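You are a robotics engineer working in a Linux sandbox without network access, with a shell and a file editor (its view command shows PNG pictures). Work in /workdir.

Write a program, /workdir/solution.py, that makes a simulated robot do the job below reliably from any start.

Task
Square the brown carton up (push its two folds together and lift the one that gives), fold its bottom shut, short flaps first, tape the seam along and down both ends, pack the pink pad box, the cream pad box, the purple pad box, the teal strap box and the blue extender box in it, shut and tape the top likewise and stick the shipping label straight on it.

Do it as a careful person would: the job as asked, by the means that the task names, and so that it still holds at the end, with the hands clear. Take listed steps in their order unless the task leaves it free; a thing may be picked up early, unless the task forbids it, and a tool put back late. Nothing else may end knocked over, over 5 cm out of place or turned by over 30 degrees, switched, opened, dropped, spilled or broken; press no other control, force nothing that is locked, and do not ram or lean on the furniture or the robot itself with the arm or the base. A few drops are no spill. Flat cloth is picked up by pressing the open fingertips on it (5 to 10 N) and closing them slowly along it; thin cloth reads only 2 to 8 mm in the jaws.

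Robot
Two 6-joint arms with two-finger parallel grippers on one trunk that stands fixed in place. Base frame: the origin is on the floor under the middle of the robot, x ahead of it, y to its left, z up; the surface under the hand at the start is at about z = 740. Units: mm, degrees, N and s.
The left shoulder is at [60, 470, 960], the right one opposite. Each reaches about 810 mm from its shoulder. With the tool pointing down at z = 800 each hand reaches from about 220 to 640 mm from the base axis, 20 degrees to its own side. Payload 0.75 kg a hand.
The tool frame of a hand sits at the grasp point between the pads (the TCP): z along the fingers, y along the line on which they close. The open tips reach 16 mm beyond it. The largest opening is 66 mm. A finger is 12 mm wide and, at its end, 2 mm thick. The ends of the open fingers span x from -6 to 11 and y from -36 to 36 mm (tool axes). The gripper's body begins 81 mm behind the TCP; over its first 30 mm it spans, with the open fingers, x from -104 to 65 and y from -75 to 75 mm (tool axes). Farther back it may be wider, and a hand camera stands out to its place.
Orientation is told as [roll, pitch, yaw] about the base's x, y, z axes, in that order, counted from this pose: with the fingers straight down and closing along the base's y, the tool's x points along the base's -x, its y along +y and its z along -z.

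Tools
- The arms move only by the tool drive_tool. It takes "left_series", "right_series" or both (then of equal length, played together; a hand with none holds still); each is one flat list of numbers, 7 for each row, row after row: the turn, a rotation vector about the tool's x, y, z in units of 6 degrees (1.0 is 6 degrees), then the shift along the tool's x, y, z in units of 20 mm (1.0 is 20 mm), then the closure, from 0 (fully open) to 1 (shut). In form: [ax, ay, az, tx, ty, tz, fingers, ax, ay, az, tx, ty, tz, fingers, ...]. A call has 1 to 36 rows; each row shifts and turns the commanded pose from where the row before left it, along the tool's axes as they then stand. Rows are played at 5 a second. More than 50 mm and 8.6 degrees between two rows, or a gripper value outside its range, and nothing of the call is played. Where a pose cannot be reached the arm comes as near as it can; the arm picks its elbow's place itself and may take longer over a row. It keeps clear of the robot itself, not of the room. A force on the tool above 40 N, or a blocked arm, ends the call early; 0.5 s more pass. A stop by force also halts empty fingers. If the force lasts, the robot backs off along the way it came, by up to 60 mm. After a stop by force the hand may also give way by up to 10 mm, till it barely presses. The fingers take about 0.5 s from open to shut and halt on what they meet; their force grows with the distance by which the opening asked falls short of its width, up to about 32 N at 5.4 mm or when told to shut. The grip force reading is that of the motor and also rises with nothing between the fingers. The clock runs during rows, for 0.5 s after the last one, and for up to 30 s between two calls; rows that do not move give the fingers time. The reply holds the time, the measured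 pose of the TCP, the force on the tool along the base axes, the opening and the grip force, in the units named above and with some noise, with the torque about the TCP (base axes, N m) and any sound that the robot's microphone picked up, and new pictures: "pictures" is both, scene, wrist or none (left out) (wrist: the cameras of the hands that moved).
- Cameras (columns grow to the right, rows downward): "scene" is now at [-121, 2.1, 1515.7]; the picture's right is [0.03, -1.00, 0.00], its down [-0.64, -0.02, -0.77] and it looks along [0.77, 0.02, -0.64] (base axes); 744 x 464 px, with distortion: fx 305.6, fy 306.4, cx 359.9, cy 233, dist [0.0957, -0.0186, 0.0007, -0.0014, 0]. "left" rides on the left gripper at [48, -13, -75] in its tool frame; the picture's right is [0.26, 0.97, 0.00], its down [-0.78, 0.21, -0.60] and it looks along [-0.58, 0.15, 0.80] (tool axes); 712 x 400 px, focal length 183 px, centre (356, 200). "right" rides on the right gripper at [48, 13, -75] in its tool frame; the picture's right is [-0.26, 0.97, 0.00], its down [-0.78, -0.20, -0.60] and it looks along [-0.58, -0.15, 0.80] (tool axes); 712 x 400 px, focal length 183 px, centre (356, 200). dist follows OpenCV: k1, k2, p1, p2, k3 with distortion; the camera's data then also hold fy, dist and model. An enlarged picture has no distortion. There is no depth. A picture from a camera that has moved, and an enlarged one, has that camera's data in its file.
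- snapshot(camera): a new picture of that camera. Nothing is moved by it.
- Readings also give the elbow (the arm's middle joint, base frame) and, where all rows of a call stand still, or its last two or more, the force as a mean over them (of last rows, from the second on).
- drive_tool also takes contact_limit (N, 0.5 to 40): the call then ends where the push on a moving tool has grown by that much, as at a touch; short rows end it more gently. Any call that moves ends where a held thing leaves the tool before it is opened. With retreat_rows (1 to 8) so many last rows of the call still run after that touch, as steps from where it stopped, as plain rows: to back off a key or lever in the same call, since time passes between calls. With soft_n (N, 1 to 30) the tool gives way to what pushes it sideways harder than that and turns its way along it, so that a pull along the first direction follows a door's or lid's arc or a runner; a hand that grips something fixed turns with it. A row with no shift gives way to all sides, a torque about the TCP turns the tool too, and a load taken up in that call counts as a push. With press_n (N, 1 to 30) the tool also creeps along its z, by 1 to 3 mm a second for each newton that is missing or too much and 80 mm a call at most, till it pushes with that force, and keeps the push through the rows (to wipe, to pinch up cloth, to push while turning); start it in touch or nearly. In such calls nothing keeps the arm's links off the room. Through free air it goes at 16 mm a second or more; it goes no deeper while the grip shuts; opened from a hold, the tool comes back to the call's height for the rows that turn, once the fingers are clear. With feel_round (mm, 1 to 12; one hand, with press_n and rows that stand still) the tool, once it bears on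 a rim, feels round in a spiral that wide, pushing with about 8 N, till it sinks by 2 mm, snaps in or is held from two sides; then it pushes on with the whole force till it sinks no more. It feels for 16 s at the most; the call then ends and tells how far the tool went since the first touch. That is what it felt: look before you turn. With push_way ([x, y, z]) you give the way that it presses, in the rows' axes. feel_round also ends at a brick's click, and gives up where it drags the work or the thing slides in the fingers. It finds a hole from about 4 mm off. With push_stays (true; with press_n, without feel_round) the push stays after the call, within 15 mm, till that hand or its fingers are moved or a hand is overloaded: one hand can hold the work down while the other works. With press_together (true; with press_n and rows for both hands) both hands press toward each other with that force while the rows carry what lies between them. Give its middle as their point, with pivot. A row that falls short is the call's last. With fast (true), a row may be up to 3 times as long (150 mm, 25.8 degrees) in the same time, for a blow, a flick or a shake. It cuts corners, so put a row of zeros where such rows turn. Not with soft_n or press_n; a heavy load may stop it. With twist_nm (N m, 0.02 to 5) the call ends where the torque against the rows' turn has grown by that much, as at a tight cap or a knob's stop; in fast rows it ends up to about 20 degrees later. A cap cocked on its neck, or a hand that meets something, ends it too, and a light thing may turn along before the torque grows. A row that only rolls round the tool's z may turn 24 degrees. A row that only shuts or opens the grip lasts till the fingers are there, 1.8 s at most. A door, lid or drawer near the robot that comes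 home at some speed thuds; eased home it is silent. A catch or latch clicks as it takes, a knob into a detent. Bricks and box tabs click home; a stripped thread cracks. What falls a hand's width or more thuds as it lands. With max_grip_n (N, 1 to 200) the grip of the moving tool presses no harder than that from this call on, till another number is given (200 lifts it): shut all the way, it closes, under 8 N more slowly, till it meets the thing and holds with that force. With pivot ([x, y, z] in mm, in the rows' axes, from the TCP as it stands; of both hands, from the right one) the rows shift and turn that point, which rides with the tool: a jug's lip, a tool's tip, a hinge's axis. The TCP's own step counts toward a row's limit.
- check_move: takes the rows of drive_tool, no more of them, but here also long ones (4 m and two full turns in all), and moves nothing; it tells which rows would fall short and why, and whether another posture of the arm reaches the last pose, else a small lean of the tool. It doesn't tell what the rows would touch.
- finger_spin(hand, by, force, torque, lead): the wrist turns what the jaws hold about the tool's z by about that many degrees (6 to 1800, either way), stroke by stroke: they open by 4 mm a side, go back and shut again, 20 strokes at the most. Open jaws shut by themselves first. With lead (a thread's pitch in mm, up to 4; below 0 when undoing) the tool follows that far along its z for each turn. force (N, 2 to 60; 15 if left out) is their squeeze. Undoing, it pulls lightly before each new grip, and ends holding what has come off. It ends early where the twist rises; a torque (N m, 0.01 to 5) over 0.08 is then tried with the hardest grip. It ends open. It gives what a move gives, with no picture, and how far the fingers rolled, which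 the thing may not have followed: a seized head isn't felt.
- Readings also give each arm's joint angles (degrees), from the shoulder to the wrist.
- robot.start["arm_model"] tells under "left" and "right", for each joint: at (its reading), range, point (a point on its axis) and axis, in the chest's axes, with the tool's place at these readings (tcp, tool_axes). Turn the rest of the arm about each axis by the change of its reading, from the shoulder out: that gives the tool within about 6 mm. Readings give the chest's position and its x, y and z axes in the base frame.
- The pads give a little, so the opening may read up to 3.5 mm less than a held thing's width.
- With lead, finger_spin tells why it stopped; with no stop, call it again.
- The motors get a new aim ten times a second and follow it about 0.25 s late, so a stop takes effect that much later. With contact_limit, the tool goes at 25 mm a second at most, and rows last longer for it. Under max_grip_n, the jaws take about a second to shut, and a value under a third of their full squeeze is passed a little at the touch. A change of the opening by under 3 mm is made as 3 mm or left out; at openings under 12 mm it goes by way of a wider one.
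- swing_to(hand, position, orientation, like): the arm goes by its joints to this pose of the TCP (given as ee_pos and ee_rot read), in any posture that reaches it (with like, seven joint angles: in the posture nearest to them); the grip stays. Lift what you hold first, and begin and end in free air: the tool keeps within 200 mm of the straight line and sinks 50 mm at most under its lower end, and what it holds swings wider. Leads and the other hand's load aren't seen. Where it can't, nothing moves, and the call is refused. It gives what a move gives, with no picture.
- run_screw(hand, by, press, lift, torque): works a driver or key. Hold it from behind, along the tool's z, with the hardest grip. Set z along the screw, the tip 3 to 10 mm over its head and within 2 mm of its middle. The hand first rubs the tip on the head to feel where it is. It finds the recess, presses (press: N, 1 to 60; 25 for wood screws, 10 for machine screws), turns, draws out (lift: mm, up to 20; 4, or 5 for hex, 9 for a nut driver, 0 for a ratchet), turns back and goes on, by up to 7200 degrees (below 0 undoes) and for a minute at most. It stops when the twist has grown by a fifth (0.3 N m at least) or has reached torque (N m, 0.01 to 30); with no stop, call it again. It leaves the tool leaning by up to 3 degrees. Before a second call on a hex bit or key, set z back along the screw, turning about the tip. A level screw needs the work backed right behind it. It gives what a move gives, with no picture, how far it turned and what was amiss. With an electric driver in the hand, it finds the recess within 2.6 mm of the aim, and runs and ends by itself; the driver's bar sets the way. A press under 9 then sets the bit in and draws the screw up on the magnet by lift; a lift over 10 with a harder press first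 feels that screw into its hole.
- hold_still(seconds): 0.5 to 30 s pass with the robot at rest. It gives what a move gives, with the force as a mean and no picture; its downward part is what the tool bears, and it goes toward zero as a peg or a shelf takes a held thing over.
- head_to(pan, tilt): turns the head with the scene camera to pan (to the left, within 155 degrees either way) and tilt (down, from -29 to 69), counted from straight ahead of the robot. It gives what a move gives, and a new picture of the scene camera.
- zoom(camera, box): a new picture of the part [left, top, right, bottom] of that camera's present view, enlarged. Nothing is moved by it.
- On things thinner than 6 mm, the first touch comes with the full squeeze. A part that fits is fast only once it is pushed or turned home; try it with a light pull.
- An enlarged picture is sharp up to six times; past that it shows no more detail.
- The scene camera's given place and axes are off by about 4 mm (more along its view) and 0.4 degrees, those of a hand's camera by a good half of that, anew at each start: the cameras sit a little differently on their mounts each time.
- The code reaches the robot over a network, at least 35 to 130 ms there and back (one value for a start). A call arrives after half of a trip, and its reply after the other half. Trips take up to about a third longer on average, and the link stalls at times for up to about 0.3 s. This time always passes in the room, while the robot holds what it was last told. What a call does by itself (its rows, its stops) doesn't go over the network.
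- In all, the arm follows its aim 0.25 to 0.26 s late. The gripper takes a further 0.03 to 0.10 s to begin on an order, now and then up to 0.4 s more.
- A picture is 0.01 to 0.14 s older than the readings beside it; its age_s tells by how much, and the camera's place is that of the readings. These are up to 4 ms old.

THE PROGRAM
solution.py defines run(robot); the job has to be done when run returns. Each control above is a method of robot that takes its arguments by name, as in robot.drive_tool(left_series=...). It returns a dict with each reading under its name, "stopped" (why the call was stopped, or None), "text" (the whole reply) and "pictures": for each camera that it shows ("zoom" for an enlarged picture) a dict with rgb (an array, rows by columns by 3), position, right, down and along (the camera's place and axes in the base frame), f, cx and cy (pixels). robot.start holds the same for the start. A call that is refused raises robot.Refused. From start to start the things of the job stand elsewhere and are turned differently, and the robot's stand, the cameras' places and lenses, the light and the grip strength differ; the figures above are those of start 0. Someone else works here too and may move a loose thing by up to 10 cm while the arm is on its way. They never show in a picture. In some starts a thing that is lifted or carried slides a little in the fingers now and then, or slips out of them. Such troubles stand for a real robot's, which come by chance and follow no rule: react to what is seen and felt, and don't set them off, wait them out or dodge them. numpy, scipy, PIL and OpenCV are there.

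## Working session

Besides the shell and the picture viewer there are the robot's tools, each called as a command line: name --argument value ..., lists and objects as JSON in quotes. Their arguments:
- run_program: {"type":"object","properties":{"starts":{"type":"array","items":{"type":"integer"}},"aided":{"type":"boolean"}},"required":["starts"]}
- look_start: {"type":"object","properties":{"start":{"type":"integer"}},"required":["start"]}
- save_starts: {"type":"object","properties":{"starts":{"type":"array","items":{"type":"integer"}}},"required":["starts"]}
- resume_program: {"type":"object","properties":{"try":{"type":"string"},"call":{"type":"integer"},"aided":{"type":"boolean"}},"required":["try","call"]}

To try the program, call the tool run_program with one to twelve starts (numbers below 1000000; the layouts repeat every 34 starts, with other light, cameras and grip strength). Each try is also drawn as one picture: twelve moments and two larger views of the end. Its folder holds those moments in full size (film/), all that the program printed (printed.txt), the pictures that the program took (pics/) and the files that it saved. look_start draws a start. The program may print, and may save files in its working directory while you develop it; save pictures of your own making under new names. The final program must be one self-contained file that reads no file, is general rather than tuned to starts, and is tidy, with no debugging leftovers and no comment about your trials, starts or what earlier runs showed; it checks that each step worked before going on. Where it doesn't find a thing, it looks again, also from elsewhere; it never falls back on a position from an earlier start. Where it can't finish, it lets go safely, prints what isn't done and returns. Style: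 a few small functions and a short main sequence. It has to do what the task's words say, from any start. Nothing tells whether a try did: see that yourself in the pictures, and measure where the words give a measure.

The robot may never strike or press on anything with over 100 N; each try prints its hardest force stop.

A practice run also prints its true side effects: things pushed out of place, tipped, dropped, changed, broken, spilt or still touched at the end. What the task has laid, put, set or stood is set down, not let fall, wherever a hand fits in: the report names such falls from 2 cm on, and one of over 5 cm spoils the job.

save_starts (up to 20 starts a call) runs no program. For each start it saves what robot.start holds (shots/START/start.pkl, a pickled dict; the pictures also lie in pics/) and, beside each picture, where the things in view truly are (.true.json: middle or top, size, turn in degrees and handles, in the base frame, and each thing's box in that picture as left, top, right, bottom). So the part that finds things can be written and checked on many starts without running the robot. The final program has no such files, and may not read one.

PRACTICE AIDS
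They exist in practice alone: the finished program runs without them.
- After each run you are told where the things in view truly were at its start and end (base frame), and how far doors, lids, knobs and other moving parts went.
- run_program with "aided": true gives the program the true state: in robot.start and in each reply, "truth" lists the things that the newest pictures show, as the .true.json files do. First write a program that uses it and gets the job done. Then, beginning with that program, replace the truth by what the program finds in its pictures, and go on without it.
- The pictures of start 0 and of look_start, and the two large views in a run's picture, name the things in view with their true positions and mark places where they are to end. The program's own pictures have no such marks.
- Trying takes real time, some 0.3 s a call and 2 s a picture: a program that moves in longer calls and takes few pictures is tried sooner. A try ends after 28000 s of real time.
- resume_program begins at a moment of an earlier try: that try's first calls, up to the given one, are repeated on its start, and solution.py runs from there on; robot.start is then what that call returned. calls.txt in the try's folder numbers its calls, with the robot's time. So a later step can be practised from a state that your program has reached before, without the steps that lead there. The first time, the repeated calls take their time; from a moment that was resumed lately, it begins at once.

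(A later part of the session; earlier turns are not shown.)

```bash
cd /workdir; ls -la dev; wc -l dev/*.py
```

```text
total 288
drwxr-xr-x 2 agent agent  4096 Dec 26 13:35 .
drwxr-xr-x 9 agent agent  4096 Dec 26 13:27 ..
-rw-r--r-- 1 agent agent  6166 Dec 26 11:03 base.py
-rw-r--r-- 1 agent agent   592 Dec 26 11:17 build.py
-rw-r--r-- 1 agent agent  1891 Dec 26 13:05 clear.py
-rw-r--r-- 1 agent agent 16478 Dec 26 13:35 core.py
-rw-r--r-- 1 agent agent  3871 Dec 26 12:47 dbg.py
-rw-r--r-- 1 agent agent   769 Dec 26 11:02 e1.py
-rw-r--r-- 1 agent agent  1196 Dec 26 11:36 e10.py
-rw-r--r-- 1 agent agent  1056 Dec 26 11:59 e11.py
-rw-r--r-- 1 agent agent  1123 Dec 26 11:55 e12.py
-rw-r--r-- 1 agent agent  1264 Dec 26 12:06 e13.py
-rw-r--r-- 1 agent agent   908 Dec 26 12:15 e14.py
-rw-r--r-- 1 agent agent  1059 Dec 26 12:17 e15.py
-rw-r--r-- 1 agent agent  1668 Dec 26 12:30 e16.py
-rw-r--r-- 1 agent agent  1636 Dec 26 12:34 e17.py
-rw-r--r-- 1 agent agent  1319 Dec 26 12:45 e18.py
-rw-r--r-- 1 agent agent   722 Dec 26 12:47 e19.py
-rw-r--r-- 1 agent agent   890 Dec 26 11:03 e2.py
-rw-r--r-- 1 agent agent  1321 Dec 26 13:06 e20.py
-rw-r--r-- 1 agent agent  1507 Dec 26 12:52 e21.py
-rw-r--r-- 1 agent agent   919 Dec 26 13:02 e22.py
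-rw-r--r-- 1 agent agent   732 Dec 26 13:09 e23.py
-rw-r--r-- 1 agent agent   724 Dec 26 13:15 e24.py
-rw-r--r-- 1 agent agent  1623 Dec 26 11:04 e3.py
-rw-r--r-- 1 agent agent  1358 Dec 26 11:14 e4.py
-rw-r--r-- 1 agent agent   986 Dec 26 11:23 e5.py
-rw-r--r-- 1 agent agent   959 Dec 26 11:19 e6.py
-rw-r--r-- 1 agent agent  1679 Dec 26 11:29 e7.py
-rw-r--r-- 1 agent agent  1265 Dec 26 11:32 e8.py
-rw-r--r-- 1 agent agent  1613 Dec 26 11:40 e9.py
-rw-r--r-- 1 agent agent  2163 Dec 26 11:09 fitkin.py
-rw-r--r-- 1 agent agent  2277 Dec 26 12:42 guns.json
-rw-r--r-- 1 agent agent   736 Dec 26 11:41 lay.py
-rw-r--r-- 1 agent agent 21810 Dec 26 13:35 lay2.json
-rw-r--r-- 1 agent agent 46367 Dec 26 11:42 layouts.json
-rw-r--r-- 1 agent agent   536 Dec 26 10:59 mont.py
-rw-r--r-- 1 agent agent   774 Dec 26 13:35 off.py
-rw-r--r-- 1 agent agent  8198 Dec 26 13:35 plan.py
-rwxr-xr-x 1 agent agent   226 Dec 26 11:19 see.sh
-rw-r--r-- 1 agent agent  3108 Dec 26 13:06 steps.py
-rw-r--r-- 1 agent agent  1656 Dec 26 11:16 t_cal.py
-rw-r--r-- 1 agent agent  2108 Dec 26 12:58 t_cal2.py
-rw-r--r-- 1 agent agent   966 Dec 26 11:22 t_fr.py
-rw-r--r-- 1 agent agent  1023 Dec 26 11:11 util.py
-rw-r--r-- 1 agent agent 14446 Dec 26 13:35 vision.py
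  107 dev/base.py
    8 dev/build.py
   33 dev/clear.py
  370 dev/core.py
   54 dev/dbg.py
   17 dev/e1.py
   25 dev/e10.py
   18 dev/e11.py
   19 dev/e12.py
   20 dev/e13.py
   15 dev/e14.py
   19 dev/e15.py
   29 dev/e16.py
   23 dev/e17.py
   28 dev/e18.py
   13 dev/e19.py
   17 dev/e2.py
   23 dev/e20.py
   27 dev/e21.py
   13 dev/e22.py
   11 dev/e23.py
   12 dev/e24.py
   27 dev/e3.py
   20 dev/e4.py
   17 dev/e5.py
   17 dev/e6.py
   25 dev/e7.py
   20 dev/e8.py
   25 dev/e9.py
   31 dev/fitkin.py
   14 dev/lay.py
   12 dev/mont.py
   13 dev/off.py
  177 dev/plan.py
   69 dev/steps.py
   25 dev/t_cal.py
   33 dev/t_cal2.py
   16 dev/t_fr.py
   16 dev/util.py
  288 dev/vision.py
 1746 total
```

```bash
cd /workdir; cat dev/core.py
```

```text
"""Erect a carton, tape its bottom, pack it, tape its top and label it.

Lengths are in mm, angles in degrees. A pose is (position, rotation matrix) in the base frame.
"""
import cv2
import numpy as np
from scipy.spatial.transform import Rotation

HANDS = ("left", "right")
X, Y, Z = np.eye(3)
TABLE, FREE_AIR = 740.0, 1090.0
DOWN = np.diag([-1.0, 1.0, -1.0])
SHOULDER = {"left": np.array([60.0, 470.0, 960.0]), "right": np.array([60.0, -470.0, 960.0])}
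MIRROR = {"left": np.array([-1, 1, 1, -1, 1, -1]), "right": np.ones(6)}
JOINT_RANGE = np.array([[-175, -104, 2, -175, -105, -175], [175, 70, 178, 175, 126, 175]])
OPEN, SHUT = 0.0, 1.0


class Failed(Exception):
    """A step of the job could not be done."""


# ---------------------------------------------------------------- geometry

def vec(*values):
    return np.array(values, float)


def norm(v):
    return float(np.linalg.norm(v))


def unit(v):
    return np.asarray(v, float) / norm(v)


def sin(deg):
    return np.sin(np.radians(deg))


def cos(deg):
    return np.cos(np.radians(deg))


def wrap(deg, period=360):
    return (deg + period / 2) % period - period / 2


def heading(v):
    return float(np.degrees(np.arctan2(v[1], v[0])))


def spin(rotvec):
    return cv2.Rodrigues(np.radians(np.asarray(rotvec, float)))[0]


def turn(axis, deg):
    return spin(unit(axis) * deg)


def rotvec(R):
    return Rotation.from_matrix(R).as_rotvec(degrees=True)


def aim(z, y):
    """Tool axes with the fingers along z, closing as nearly as possible along y."""
    z = unit(z)
    y = unit(y - np.dot(y, z) * z)
    return np.column_stack([np.cross(y, z), y, z])


def between(a, b, share):
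    return a[0] + (b[0] - a[0]) * share, a[1] @ spin(rotvec(a[1].T @ b[1]) * share)


def forward(hand, q):
    R = turn(Z, q[0]) @ turn(Y, q[1])
    elbow = SHOULDER[hand] + R @ vec(60, 0, 300)
    R = R @ turn(Y, q[2])
    wrist = elbow + 300 * R[:, 2]
    R = R @ turn(Z, q[3]) @ turn(Y, q[4]) @ turn(Z, q[5])
    return wrist + 200 * R[:, 2], R


def inverse(hand, p, R, flipped=False):
    """Joint angles for a pose; out of reach, those of the stretched arm."""
    w = p - 200 * R[:, 2] - SHOULDER[hand]
    upper, fore = np.hypot(60, 300), 300.0
    d = min(norm(w), upper + fore - 0.01)
    lean = np.degrees(np.arctan2(np.hypot(w[0], w[1]), w[2]))
    shoulder = lean - np.degrees(np.arccos((upper**2 + d**2 - fore**2) / (2 * upper * d)) + np.arctan2(60, 300))
    forearm = lean + np.degrees(np.arccos((fore**2 + d**2 - upper**2) / (2 * fore * d)))
    M = (turn(Z, heading(w)) @ turn(Y, forearm)).T @ R
    roll, pitch, twist = heading(M[:, 2]), np.degrees(np.arccos(np.clip(M[2, 2], -1, 1))), heading([-M[2, 0], M[2, 1]])
    if flipped:
        roll, pitch, twist = wrap(roll + 180), -pitch, wrap(twist + 180)
    return vec(heading(w), shoulder, forearm - shoulder, roll, pitch, twist)


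def slack(hand, p, R, flipped=False):
    """Degrees left to the nearest joint limit, to the stretched elbow or to the straight wrist."""
    q = inverse(hand, p, R, flipped)
    return min((q - JOINT_RANGE[0]).min(), (JOINT_RANGE[1] - q).min(), q[2] - 20, abs(q[4]) - 5)


def ease(hand, way, flipped):
    """The least slack along straight lines through some poses."""
    poses = [between(a, b, k / 6) for a, b in zip(way, way[1:]) for k in range(6)] + [way[-1][:2]]
    jump = np.abs(np.diff([inverse(hand, *pose, flipped) for pose in poses], axis=0)).max(initial=0)
    return min(slack(hand, *pose, flipped) for pose in poses) - max(0, jump - 60)


def comfort(hand, poses):
    """The least slack over some poses, in the posture that suits them best."""
    return max(min(slack(hand, *pose[:2], flipped) for pose in poses) for flipped in (False, True))


def rising(hand, pose, flipped):
    """Poses from this one up into the free air, with the wrist held still."""
    q, path = inverse(hand, *pose[:2], flipped), [pose[:2]]
    while path[-1][0][2] < FREE_AIR and len(path) < 16:
        slopes = np.column_stack([forward(hand, q + d)[0] - path[-1][0] for d in np.eye(6)[:3]])
        back = unit((SHOULDER[hand] - path[-1][0]) * vec(1, 1, 0)) * np.interp(path[-1][0][2], [900, 1100], [4, 16])
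        step = np.linalg.solve(slopes, 32 * Z + back)
        q[:3] += step / max(1, np.abs(step).max() / 7)
        path.append(forward(hand, q))
    return path


# ---------------------------------------------------------------- the robot

class Arm:
    """One arm: its calibration, its last reading and the pose that it is told to hold."""

    def __init__(self, hand):
        self.hand = hand
        self.errors = np.zeros(15)  # joint zeros, place of the base, turn and shift of the camera
        self.closure, self.sense = OPEN, np.zeros(6)

    def update(self, reply):
        get = lambda name: np.array(reply[f"{self.hand}_{name}"], float)
        self.read = get("ee_pos"), Rotation.from_euler("xyz", get("ee_rot"), degrees=True).as_matrix() @ DOWN
        self.joints = np.delete(get("joint angles"), 2) * MIRROR[self.hand]
        self.force, self.width = get("force"), float(get("gripper_width"))
        self.flipped = self.joints[4] < 0

    def corrected(self, read, joints, errors):
        (p0, R0), (p1, R1) = forward(self.hand, joints), forward(self.hand, joints + errors[:6])
        return read[0] + p1 - p0 + errors[6:9], R1 @ R0.T @ read[1]

    @property
    def pose(self):
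        return self.corrected(self.read, self.joints, self.errors)

    def rest(self):
        """Takes the measured pose as the commanded one, as the robot does after a stop."""
        self.told, self.goal, self.aimed, self.trim = self.read, self.pose, self.joints, np.zeros(6)

    def order(self, p, R, flipped):
        """What to ask for, against zero errors, sag and friction, so that the tool truly gets to (p, R)."""
        q = inverse(self.hand, p + self.trim[:3] - self.errors[6:9], spin(self.trim[3:]) @ R, flipped) - self.errors[:6]
        self.sense = np.clip(self.sense + (q - self.aimed) / 0.15, -1, 1)
        self.goal, self.aimed = (p, R), q
        height = lambda q: (lambda p, R: p[2] - 100 * R[2, 2])(*forward(self.hand, q))
        lever = np.array([height(q) - height(q + d) for d in np.eye(6)]) / np.radians(1000)
        sag = vec(0, 3, 0, 3.3, 3.3, 0) * lever + vec(0, -0.2, 0.5, 0, 0, 0)
        friction = vec(0.2, 0.35 + 1.25 * abs(lever[1]), 0.45, 0.18, 0.2, 0.2)
        return forward(self.hand, q - sag + friction * self.sense)


class Rig:
    """Moves the arms to true poses in the base frame and takes calibrated pictures."""

    def __init__(self, robot):
        self.robot = robot
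        self.arms = {hand: Arm(hand) for hand in HANDS}
        self.left, self.right = self.arms.values()
        self.scene_errors = np.zeros(6)
        self.scene, self.white, self.places, self.edge = None, {}, {}, None
        for arm in self.arms.values():
            arm.update(robot.start)
            arm.rest()

    def call(self, name, **args):
        try:
            reply = getattr(self.robot, name)(**args)
        except self.robot.Refused as refusal:
            raise Failed(str(refusal)) from None
        if "left_ee_pos" in reply:
            for arm in self.arms.values():
                arm.update(reply)
        return reply

    def drive(self, arms, name, **args):
        """Makes a call that moves these arms, and fails if they did not get through it."""
        try:
            reply = self.call(name, **args)
            if reply["stopped"] or "out of reach" in reply["text"]:
                raise Failed(f"a move was cut short: {reply['stopped'] or 'out of reach'}")
        except Failed:
            for arm in arms:
                arm.rest()
            raise
        return reply["text"]

    def swing(self, arm, p, R, flipped=False):
        """Takes the arm to a pose by its joints, in short legs that arch over the lower of the two ends."""
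        start, end = arm.joints, inverse(arm.hand, p, R, flipped)
        legs = int(np.abs(end - start).max() // 65) + 1
        floor = min(arm.pose[0][2], p[2])
        arm.trim = np.zeros(6)
        for leg in range(1, legs + 1):
            q = start + (end - start) * leg / legs
            while leg < legs and forward(arm.hand, q)[0][2] < floor and q[1] > JOINT_RANGE[0, 1] + 10:
                q[1] -= 3
            arm.told = arm.order(*forward(arm.hand, q), q[4] < 0)
            like = np.insert(q * MIRROR[arm.hand], 2, 0)
            angles = Rotation.from_matrix(arm.told[1] @ DOWN).as_euler("xyz", degrees=True)
            self.drive([arm], "swing_to", hand=arm.hand, position=arm.told[0].tolist(), orientation=angles.tolist(), like=like.tolist())

    def play(self, paths, **options):
        """Plays one pose a row for each arm in paths. Returns what the robot told."""
        count, text = max(map(len, paths.values())), ""
        for first in range(0, count, 36):
            series = {}
            for arm, path in paths.items():
                rows = series[f"{arm.hand}_series"] = []
                for i in range(first, min(count, first + 36)):
                    p, R, *closure = path[min(i, len(path) - 1)]
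                    arm.closure = closure[0] if closure else arm.closure
                    p, R = arm.order(p, R, arm.flipped)
                    shift, twist = arm.told[1].T @ (p - arm.told[0]), rotvec(arm.told[1].T @ R)
                    shift, twist = shift / max(1, norm(shift) / 49.5), twist / max(1, norm(twist) / 8.5)
                    arm.told = arm.told[0] + arm.told[1] @ shift, arm.told[1] @ spin(twist)
                    rows += [*(twist / 6).tolist(), *(shift / 20).tolist(), float(arm.closure)]
            text += self.drive(paths, "drive_tool", **series, **options)
        return text

    def move(self, ways, step=40, **options):
        """Takes each arm along straight lines through its list of poses, all in time with each other."""
        paths = {arm: [arm.goal] for arm in ways}
        for leg in range(max(map(len, ways.values()))):
            ends = {arm: way[min(leg, len(way) - 1)] for arm, way in ways.items()}
            starts = {arm: path[-1] for arm, path in paths.items()}
            rows = max(max(norm(ends[a][0] - starts[a][0]) / step, norm(rotvec(starts[a][1].T @ ends[a][1])) / 7.5) for a in ways)
            rows = max(1, int(np.ceil(rows)))
            for arm, end in ends.items():
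                paths[arm] += [(*between(starts[arm], end, (i + 1) / rows), *end[2:]) for i in range(rows)]
        return self.play({arm: path[1:] for arm, path in paths.items()}, **options)

    def go(self, arm, *way, **options):
        return self.move({arm: way}, **options)

    def shift(self, arm, by, **options):
        return self.go(arm, (arm.goal[0] + by, arm.goal[1]), **options)

    def leave(self, *arms):
        """Lifts the arms into the free air."""
        paths = {arm: rising(arm.hand, arm.goal, arm.flipped)[1:] for arm in arms if arm.goal[0][2] < FREE_AIR}
        if paths:
            self.play(paths)

    def enter(self, ways):
        """Brings each arm from above to the first of its poses, in the posture that suits them all."""
        self.leave(*ways)
        paths = {}
        for arm, way in ways.items():
            flipped = ease(arm.hand, way, True) > ease(arm.hand, way, False)
            paths[arm] = [(*pose, *way[0][2:]) for pose in rising(arm.hand, way[0], flipped)[::-1]]
            self.swing(arm, *paths[arm][0][:2], flipped)
        return self.play(paths)

    def settle(self, *arms, within=1.5, tries=3):
        """Trims the command till the soft joints have truly brought each tool to its goal."""
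        for _ in range(tries):
            off = {arm: np.r_[arm.goal[0] - arm.pose[0], rotvec(arm.goal[1] @ arm.pose[1].T)] for arm in arms}
            off = {arm: miss for arm, miss in off.items() if norm(miss) > within}
            if not off:
                break
            for arm, miss in off.items():
                arm.trim = np.clip(arm.trim + 0.8 * miss, -15, 15)
            self.play({arm: [arm.goal] * 2 for arm in off})

    def grip(self, arm, closure, **options):
        self.play({arm: [(*arm.goal, closure)] * 3}, **options)
        return arm.width

    def look_ahead(self):
        self.scene = View(self, "scene", self.call("head_to", pan=0, tilt=45)["pictures"]["scene"])

    def snap(self, camera):
        return View(self, camera, self.call("snapshot", camera=camera)["pictures"][camera])

    def zoom(self, points, view=None, margin=0.12):
        """An enlarged picture of the part of a camera's view that holds these points."""
        view = view or self.scene
        pixels, size = view.project(points), np.array(view.rgb.shape[1::-1])
        middle, span = (pixels.max(0) + pixels.min(0)) / 2, np.ptp(pixels, axis=0)
        half = size / 2 * np.clip((span / size).max() * (1 + 2 * margin), 1 / 6, 0.9)
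        middle = np.clip(middle, half, size - half)
        box = [int(round(c)) for c in (*(middle - half), *(middle + half))]
        return View(self, view.camera, self.call("zoom", camera=view.camera, box=box)["pictures"]["zoom"])


# ---------------------------------------------------------------- pictures

class View:
    """A picture, with its colours balanced and its camera put where it truly is."""

    def __init__(self, rig, camera, picture):
        self.camera, self.rgb = camera, picture["rgb"]
        self.focal = vec(picture["f"], picture.get("fy", picture["f"]))
        self.centre = vec(picture["cx"], picture["cy"]) - 0.5
        self.dist = np.array(picture.get("dist", np.zeros(5)), float)
        axes = np.column_stack([picture["right"], picture["down"], picture["along"]])
        self.given = np.array(picture["position"], float), Rotation.from_matrix(axes).as_matrix()
        self.arm = rig.arms.get(camera)
        if self.arm:
            self.read, self.joints = self.arm.read, self.arm.joints
        self.place(self.arm.errors if self.arm else rig.scene_errors)
        if camera not in rig.white:
            rig.white[camera] = white_of(self.rgb)
        self.colour = cv2.GaussianBlur(self.rgb.astype(np.float32), (0, 0), 0.8) / rig.white[camera]

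    def place(self, errors):
        p, R = self.given
        if self.arm:
            self.tool = self.arm.corrected(self.read, self.joints, errors)
            carry = self.tool[1] @ self.read[1].T
            p, R = self.tool[0] + carry @ (p - self.read[0]), carry @ R
        self.eye, self.axes = p + R @ errors[-3:], R @ spin(errors[-6:-3])

    def project(self, points):
        local = (np.reshape(points, (-1, 3)) - self.eye) @ self.axes
        xy = local[:, :2] / np.maximum(local[:, 2:], 1.0)
        r2 = np.minimum((xy**2).sum(1, keepdims=True), 3.0)
        return self.centre + self.focal * xy * (1 + self.dist[0] * r2 + self.dist[1] * r2**2)

    def onto(self, pixels, z):
        """The points at height z that these pixels show."""
        xy = seen = (np.reshape(pixels, (-1, 2)) - self.centre) / self.focal
        for _ in range(6):
            r2 = (xy**2).sum(1, keepdims=True)
            xy = seen / (1 + self.dist[0] * r2 + self.dist[1] * r2**2)
        rays = np.c_[xy, np.ones(len(xy))] @ self.axes.T
        return self.eye + rays * (z - self.eye[2]) / np.minimum(rays[:, 2:], -1e-3)

    def sample(self, image, pixels):
        """Values of an image at these pixels; not a number outside it."""
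        maps = np.reshape(pixels, (-1, np.shape(pixels)[-2], 2)).astype(np.float32)
        values = cv2.remap(image, maps[..., 0], maps[..., 1], cv2.INTER_LINEAR, borderValue=(np.nan,) * 3)
        return values.reshape(np.shape(pixels)[:-1] + image.shape[2:])


def white_of(rgb):
    """The camera's colour cast, from the grey room that fills most of a wide picture."""
    pixels = cv2.blur(rgb.astype(np.float32), (5, 5)).reshape(-1, 3) + 1
    pixels = pixels[(pixels.mean(1) > np.percentile(pixels.mean(1), 50)) & (pixels.max(1) < 250)]
    tint = np.log(pixels / pixels[:, 1:2])
    grey = np.median(tint, axis=0)
    for reach in (0.2, 0.1, 0.05):
        near = np.abs(tint - grey).max(1) < reach
        grey = np.median(tint[near], axis=0) if near.any() else grey
    return (np.exp(grey) * np.median(pixels[near, 1] if near.any() else pixels[:, 1])).astype(np.float32)


def tints(colour):
    """Brightness, red against blue, and green against both."""
    r, g, b = np.moveaxis(np.log(np.maximum(colour, 0) + 0.02), -1, 0)
    return colour.max(-1), r - b, g - (r + b) / 2
```

```bash
cd /workdir; cat dev/vision.py
```

```text
TINTS = {"grey": (0, 0), "card": (0.55, 0.06), "tape": (1.3, 0.15), "red": (1.1, -0.5), "board": (-0.13, 0.12),
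         "pink": (0.18, -0.17), "cream": (0.13, 0.03), "purple": (-0.16, -0.24), "teal": (-0.47, 0.19), "blue": (-0.6, -0.04)}


class Target:
    """How a kind of thing stands out in a picture: where it is, where it may be hidden, and a signal for its edges."""

    def __init__(self, view, kind):
        self.view = view
        light, warm, green = tints(view.colour)
        names = np.array(list(TINTS))[np.argmin([(warm - w)**2 + 3 * (green - g)**2 for w, g in TINTS.values()], axis=0)]
        pale = np.isin(names, ("grey", "cream"))
        hidden = (light < 0.2) | np.isin(names, list(GOODS) if kind == "board" else [])
        if kind == "white":
            mask, signal, hidden = pale & (light > 0.7), view.colour[..., 2], hidden & False
        else:
            mask = np.isin(names, [kind, {"card": "tape", "red": "pink"}.get(kind, kind)])
            signal = np.mean(view.colour, -1) * (np.dstack([warm, green]) @ (unit(TINTS[kind] * vec(1, 3))))
            if kind == "cream":
                lit = (pale & (light > 0.85)).astype(np.float32)
                glare = pale & (light * cv2.blur(lit, (240, 240)) > 1.07 * cv2.blur(light * lit, (240, 240)))
                mask, signal = mask | glare, np.where(glare, 0.15, signal)
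        self.layers = np.dstack([mask & ~hidden, hidden, signal]).astype(np.float32)


def search(target, solids, guess, radius, turns):
    """The place within radius of the guess, at one of these turns, whose outline best covers the thing. With a score up to 1."""
    view, level = target.view, TABLE + np.vstack(solids)[:, 2].mean()
    size = np.linalg.norm(np.vstack(solids), axis=1).max() * 1.3 + 30
    cell = max(2.5, size / 45, radius / 90)
    half, small = int((radius + size) / cell), int(size / cell)
    grid = np.stack(np.meshgrid(*[np.arange(-half, half + 1) * cell] * 2), -1)
    points = np.dstack([grid + guess[:2], np.full(grid.shape[:2], level)])
    mask, hidden, _ = np.moveaxis(view.sample(target.layers, view.project(points).reshape(grid.shape)), -1, 0)
    seen = np.nan_to_num(2 * mask + hidden - 1)
    best = -1.0, guess
    for yaw in guess[2] + np.array(turns):
        cover = np.zeros((2 * small + 1,) * 2, np.float32)
        for solid in placed(solids, *guess[:2], yaw):
            shadow = view.eye[:2] + (solid - view.eye)[:, :2] * (level - view.eye[2]) / (solid[:, 2:] - view.eye[2])
            cv2.fillConvexPoly(cover, cv2.convexHull(np.round((shadow - guess[:2]) / cell + small).astype(np.int32)), 1)
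        ring = cv2.dilate(cover, np.ones((7, 7), np.uint8)) - cover
        score = cv2.filter2D(seen, -1, cover / cover.sum() - ring / max(ring.sum(), 1)) / 2 - (np.linalg.norm(grid, axis=-1) > radius)
        at = np.unravel_index(score.argmax(), score.shape)
        if score[at] > best[0]:
            best = score[at], vec(*(guess[:2] + grid[at]), yaw)
    return best[1], best[0]


def outline(view, solids, spacing=7):
    """Points on the outline of some convex solids, as blends of two corners, with outward normals."""
    corners, first = np.vstack(solids), np.cumsum([0] + [len(s) for s in solids])
    pixels = np.clip(view.project(corners), -3000, 3000)
    cover = np.zeros(view.rgb.shape[:2], np.uint8)
    rows = []
    for a, b in zip(first, first[1:]):
        hull = a + cv2.convexHull(pixels[a:b].astype(np.float32), returnPoints=False)[:, 0]
        cv2.fillConvexPoly(cover, np.round(pixels[hull] * 16).astype(np.int32), 1, shift=4)
        for i, j in zip(hull, np.roll(hull, -1)):
            side = pixels[j] - pixels[i]
            count = int(min(norm(side), 1500) / spacing)
            rows += [(i, j, (k + 0.5) / count, side[1] / norm(side), -side[0] / norm(side)) for k in range(count)]
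    rows = np.reshape(rows, (-1, 5))
    blend = np.zeros((len(rows), len(corners)))
    blend[np.arange(len(rows)), rows[:, 0].astype(int)] = 1 - rows[:, 2]
    blend[np.arange(len(rows)), rows[:, 1].astype(int)] = rows[:, 2]
    if not len(rows):
        return blend, rows[:, 3:]
    beyond = view.project(blend @ corners)[:, None] + rows[:, None, 3:] * vec(2, 5)[:, None]
    free = view.sample(cover.astype(np.float32), beyond).max(1) < 0.5
    return blend[free], rows[free, 3:]


def find_edges(target, solids, reach):
    """Matches the solids' outline with the thing's edges in the picture, within reach pixels."""
    blend, normals = outline(target.view, solids)
    if not len(blend):
        return blend, normals, normals, 0
    pixels = target.view.project(blend @ np.vstack(solids))
    steps = np.arange(-reach - 4, reach + 4.1, 0.5)
    mask, hidden, signal = np.moveaxis(target.view.sample(target.layers, pixels[:, None] + normals[:, None] * steps[:, None]), -1, 0)
    fall = np.nan_to_num(signal[:, 6:-10] - signal[:, 10:-6])
    plain = (mask[:, :-16] > 0.5) & (mask[:, 16:] < 0.5) & (hidden[:, 16:] < 0.5)
    score = np.where(plain, fall, 0) / (1 + (steps[8:-8] / reach) ** 2)
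    best = score[:, 1:-1].argmax(1) + 1
    a, b, c = (fall[np.arange(len(best)), best + k] for k in (-1, 0, 1))
    offset = steps[8 + best] + 0.25 * np.clip((a - c) / np.minimum(a - 2 * b + c, -1e-6), -2, 2)
    good = score.max(1) > 0.02
    in_sight = good | (hidden[:, len(steps) // 2 + 8] < 0.5)
    return blend[good], normals[good], (pixels + normals * offset[:, None])[good], in_sight.sum()


def fit(targets, shape, start, spread, reaches=(25, 12, 6, 4), prepare=None, expected=None):
    """Adjusts the parameters of shape (a list of convex solids) till its outline lies on the edges seen.

    spread tells how far each may be from what is expected. Returns them, and the share of the
    outline in sight that then matches, for each picture.
    """
    values, spread = np.array(start, float), np.array(spread, float)
    expected = values.copy() if expected is None else expected

    def misses(values):
        if prepare:
            prepare(values)
        corners = np.vstack(shape(values))
        return [((t.view.project(blend @ corners) - seen) * normals).sum(1) for t, (blend, normals, seen, _) in zip(targets, edges)]

    for reach in reaches:
        if prepare:
            prepare(values)
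        edges = [find_edges(t, shape(values), reach) for t in targets]
        for _ in range(3):
            miss = np.concatenate(misses(values))
            slopes = np.column_stack([(np.concatenate(misses(values + d)) - miss) * 100 for d in np.diag(spread / 100)])
            scale = reach / 5
            weight = 0.3 / (scale**2 + miss**2)
            values += spread * np.linalg.solve((slopes.T * weight) @ slopes + np.eye(len(values)),
                                               -(slopes.T * weight) @ miss - (values - expected) / spread)
    return values, [(np.abs(m) < 2.5).sum() / max(e[3], 12) for m, e in zip(misses(values), edges)]


# ---------------------------------------------------------------- the things

LONG, WIDE, DEEP, FLAP = 123.5, 88.5, 50.5, 86.5  # the carton's outer half sizes, and a flap's length
GOODS = {"pink": (105, 52, 38), "cream": (105, 52, 38), "purple": (105, 52, 38), "teal": (75, 45, 32), "blue": (75, 45, 32)}
BOARD, LABEL = (350, 170, 8), (114, 76, 1)
GUN_LEVEL, LABEL_LEVEL = 29.0, 74.0  # above the table


def moved(solids, p, R=np.eye(3)):
    return [solid @ R.T + p for solid in solids]


def placed(solids, x, y, yaw, z=TABLE):
    return moved(solids, vec(x, y, z), turn(Z, yaw))


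def frame(place, z=TABLE):
    return vec(*place[:2], z), turn(Z, place[2])


def block(xs, ys, zs):
    return np.array([(x, y, z) for x in xs for y in ys for z in zs], float)


def cuboid(length, width, height, foot=0.0):
    return [block((-length / 2, length / 2), (-width / 2, width / 2), (foot, foot + height))]


def gun_parts():
    """The tape gun's red core and handle, from the middle of its roll, with x along the handle to the nose."""
    core = np.array([(36 * cos(a), 36 * sin(a), 26) for a in range(0, 360, 15)])
    return [core, np.vstack([block((-187, -59), (-37, -17), (-15, 13)), block((-189, -57), (-34.5, -19.5), (-17, 15))])]


def flat_carton():
    """The upper faces of the flat carton. x runs from fold to fold, the raised one ahead."""
    def sheet(x0, x1, half, z0, z1):
        return np.array([(x, y, z) for x, z in ((x0, z0), (x1, z1)) for y in (-half, half)], float)
    return [sheet(-206, -35, 47, 7.5, 13.5), sheet(-202.5, -38, 133.5, 7.5, 13.5), sheet(-35, 206, 51, 13.5, 13.5),
            sheet(-32, 202.5, 137, 13.5, 13.5), sheet(-202.5, 32, 137, 3.5, 3.5), sheet(38, 202.5, 133.5, 3.5, 9.5)]


def carton(near=0.0, far=0.0, under=0.0, over=0.0, lying=False):
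    """The squared carton on the table, from below the middle of its walls, with flaps that stand out by so much."""
    half_width, half_height = (DEEP, WIDE) if lying else (WIDE, DEEP)
    return [block((-LONG, LONG), (-half_width - near, half_width + far), (0, under + 2 * half_height + over))]


SHAPES = {  # how each thing is seen
    "flat carton": ("card", flat_carton()),
    "lying carton": ("card", carton(near=FLAP, far=FLAP, lying=True)),
    "carton with its bottom open": ("card", carton(under=FLAP, over=FLAP)),
    "carton with its bottom shut": ("card", carton(under=FLAP, over=1)),
    "lying taped carton": ("card", carton(near=FLAP, lying=True)),
    "carton with its top open": ("card", carton(over=FLAP)),
    "shut carton": ("card", carton(over=1)),
    "tape gun": ("red", moved(gun_parts(), GUN_LEVEL * Z)),
    "goods board": ("board", cuboid(*BOARD)),
    "label": ("white", cuboid(*LABEL, LABEL_LEVEL)),
    **{name: (name, cuboid(*size, 4)) for name, size in GOODS.items()}}


def locate(view, name, guess, radius, turns=40, solids=None):
    """The place (x, y, heading) of a thing within radius of a guess in one picture, or None."""
    target, solids = Target(view, SHAPES[name][0]), solids or SHAPES[name][1]
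    place, score = search(target, solids, guess, radius, np.arange(-turns, turns + 1, 8))
    place, score = search(target, solids, place, 25, np.arange(-6, 7, 2))
    scale = view.focal[0] / norm(view.eye - frame(place)[0])
    place, (match,) = fit([target], lambda v: placed(solids, *v), place, [8, 8, 5], np.ceil(scale * vec(10, 5, 2) + 2))
    note(f"  locate {name} {view.camera} {place} score {score:.2f} match {match:.2f}")
    return place if score > 0.3 and match > 0.55 else None


def find(rig, name, guess=None, radius=110, turns=40, free=HANDS):
    """Finds a thing with the scene camera; failing that, with the free hands parked, then with their cameras."""
    guess = np.array(rig.places[name] if guess is None else guess, float)
    corners = np.vstack(placed(SHAPES[name][1], *guess))
    around = np.vstack([corners + radius * way for way in (X, -X, Y, -Y)])

    def views():
        yield rig.zoom(around, margin=0)
        park(rig, *free)
        yield rig.zoom(around, margin=0)
        for hand in free:
            rig.swing(rig.arms[hand], *next(survey_poses(rig.arms[hand], frame(guess, corners[:, 2].max())[0])))
            yield rig.snap(hand)
            park(rig, hand)

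    for view in views():
        place = locate(view, name, guess, radius, turns)
        if place is not None:
            rig.places[name] = place
            return place
    raise Failed(f"the {name} was not found")


def table_edge(view):
    """The x at which the bright table begins."""
    xs = np.arange(130, 380, 4)
    light = view.sample(tints(view.colour)[0], view.project(block(xs, range(-450, 300, 10), (TABLE,))).reshape(len(xs), -1, 2))
    return xs[np.cumsum(np.nansum(np.sign(light - 0.62), axis=1)).argmin()] + 2.0


def apart(a, b):
    """How far the ends of a thing have moved between two places."""
    return norm((a - b)[:2]) + 1.5 * abs(wrap(a[2] - b[2]))


# ---------------------------------------------------------------- calibration

def park(rig, *hands):
    rig.leave(*(rig.arms[hand] for hand in hands))
    for hand in hands:
        side = np.sign(SHOULDER[hand][1])
        rig.swing(rig.arms[hand], vec(220, 400 * side, 1100), turn(Z, -20 * side) @ DOWN)


def survey_poses(arm, middle):
    """Four unlike postures from which a hand's camera sees a place."""
    out = (middle - SHOULDER[arm.hand]) * vec(1, 1, 0)
    ahead, side = unit(out), np.cross(Z, unit(out))
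    for back, aside, height, twist in ((30, 0, 270, 0), (50, 120, 240, 50), (140, 0, 340, 0), (50, -110, 240, -50)):
        p = middle - (back + 0.85 * max(0, norm(out) - 560)) * ahead + aside * side + height * Z
        yield p, aim(middle - p, side) @ turn(Z, twist) @ turn(Y, 10)


def calibrate(rig):
    """Finds the joints' zero errors and the cameras' mounting errors from many views of the flat carton."""
    park(rig, *HANDS)
    rig.look_ahead()
    place = find(rig, "flat carton", (440, -150, -90), 230)
    targets = [Target(rig.zoom(np.vstack(placed(flat_carton(), *place))), "card")]
    for arm in rig.arms.values():
        for pose in survey_poses(arm, frame(place)[0]):
            rig.swing(arm, *pose)
            targets.append(Target(rig.snap(arm.hand), "card"))
        park(rig, arm.hand)
    if apart(place, find(rig, "flat carton")) > 8:
        raise Failed("the flat carton has been moved")
    parts = {"scene": slice(3, 9), "left": slice(9, 24), "right": slice(24, 39)}

    def prepare(values):
        for t in targets:
            t.view.place(values[parts[t.view.camera]])

    arm_spread = [2, 0.5, 0.5, 3, 2, 3, 2.5, 2.5, 1.5, 0.25, 0.25, 0.25, 2, 2, 2]
    values, match = fit(targets, lambda v: placed(flat_carton(), *v[:3]), [*place] + [0] * 36,
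                        [20, 20, 3, 0.4, 0.4, 0.4, 4, 4, 6] + 2 * arm_spread, (45, 30, 20, 12, 6, 4, 3), prepare)
    note(f"  calibrate {np.round(match, 2).tolist()} {values}")
    if np.mean(match) < 0.6:
        raise Failed("the cameras' pictures do not agree")
    rig.scene_errors, rig.left.errors, rig.right.errors = (values[part] for part in parts.values())
    for arm in rig.arms.values():
        arm.goal = arm.pose


def survey(rig):
    """Finds all the things of the job."""
    rig.edge = table_edge(rig.snap("scene"))
    x, y, _ = find(rig, "flat carton")
    board = find(rig, "goods board", (x, y + 360, 0), 170)
    for name in GOODS:
        find(rig, name, board, 190, 88)
    find(rig, "tape gun", (x + 40, y - 300, 0), 190, 48)
    find(rig, "label", (x + 220, y - 130, 0), 160, 48)
```

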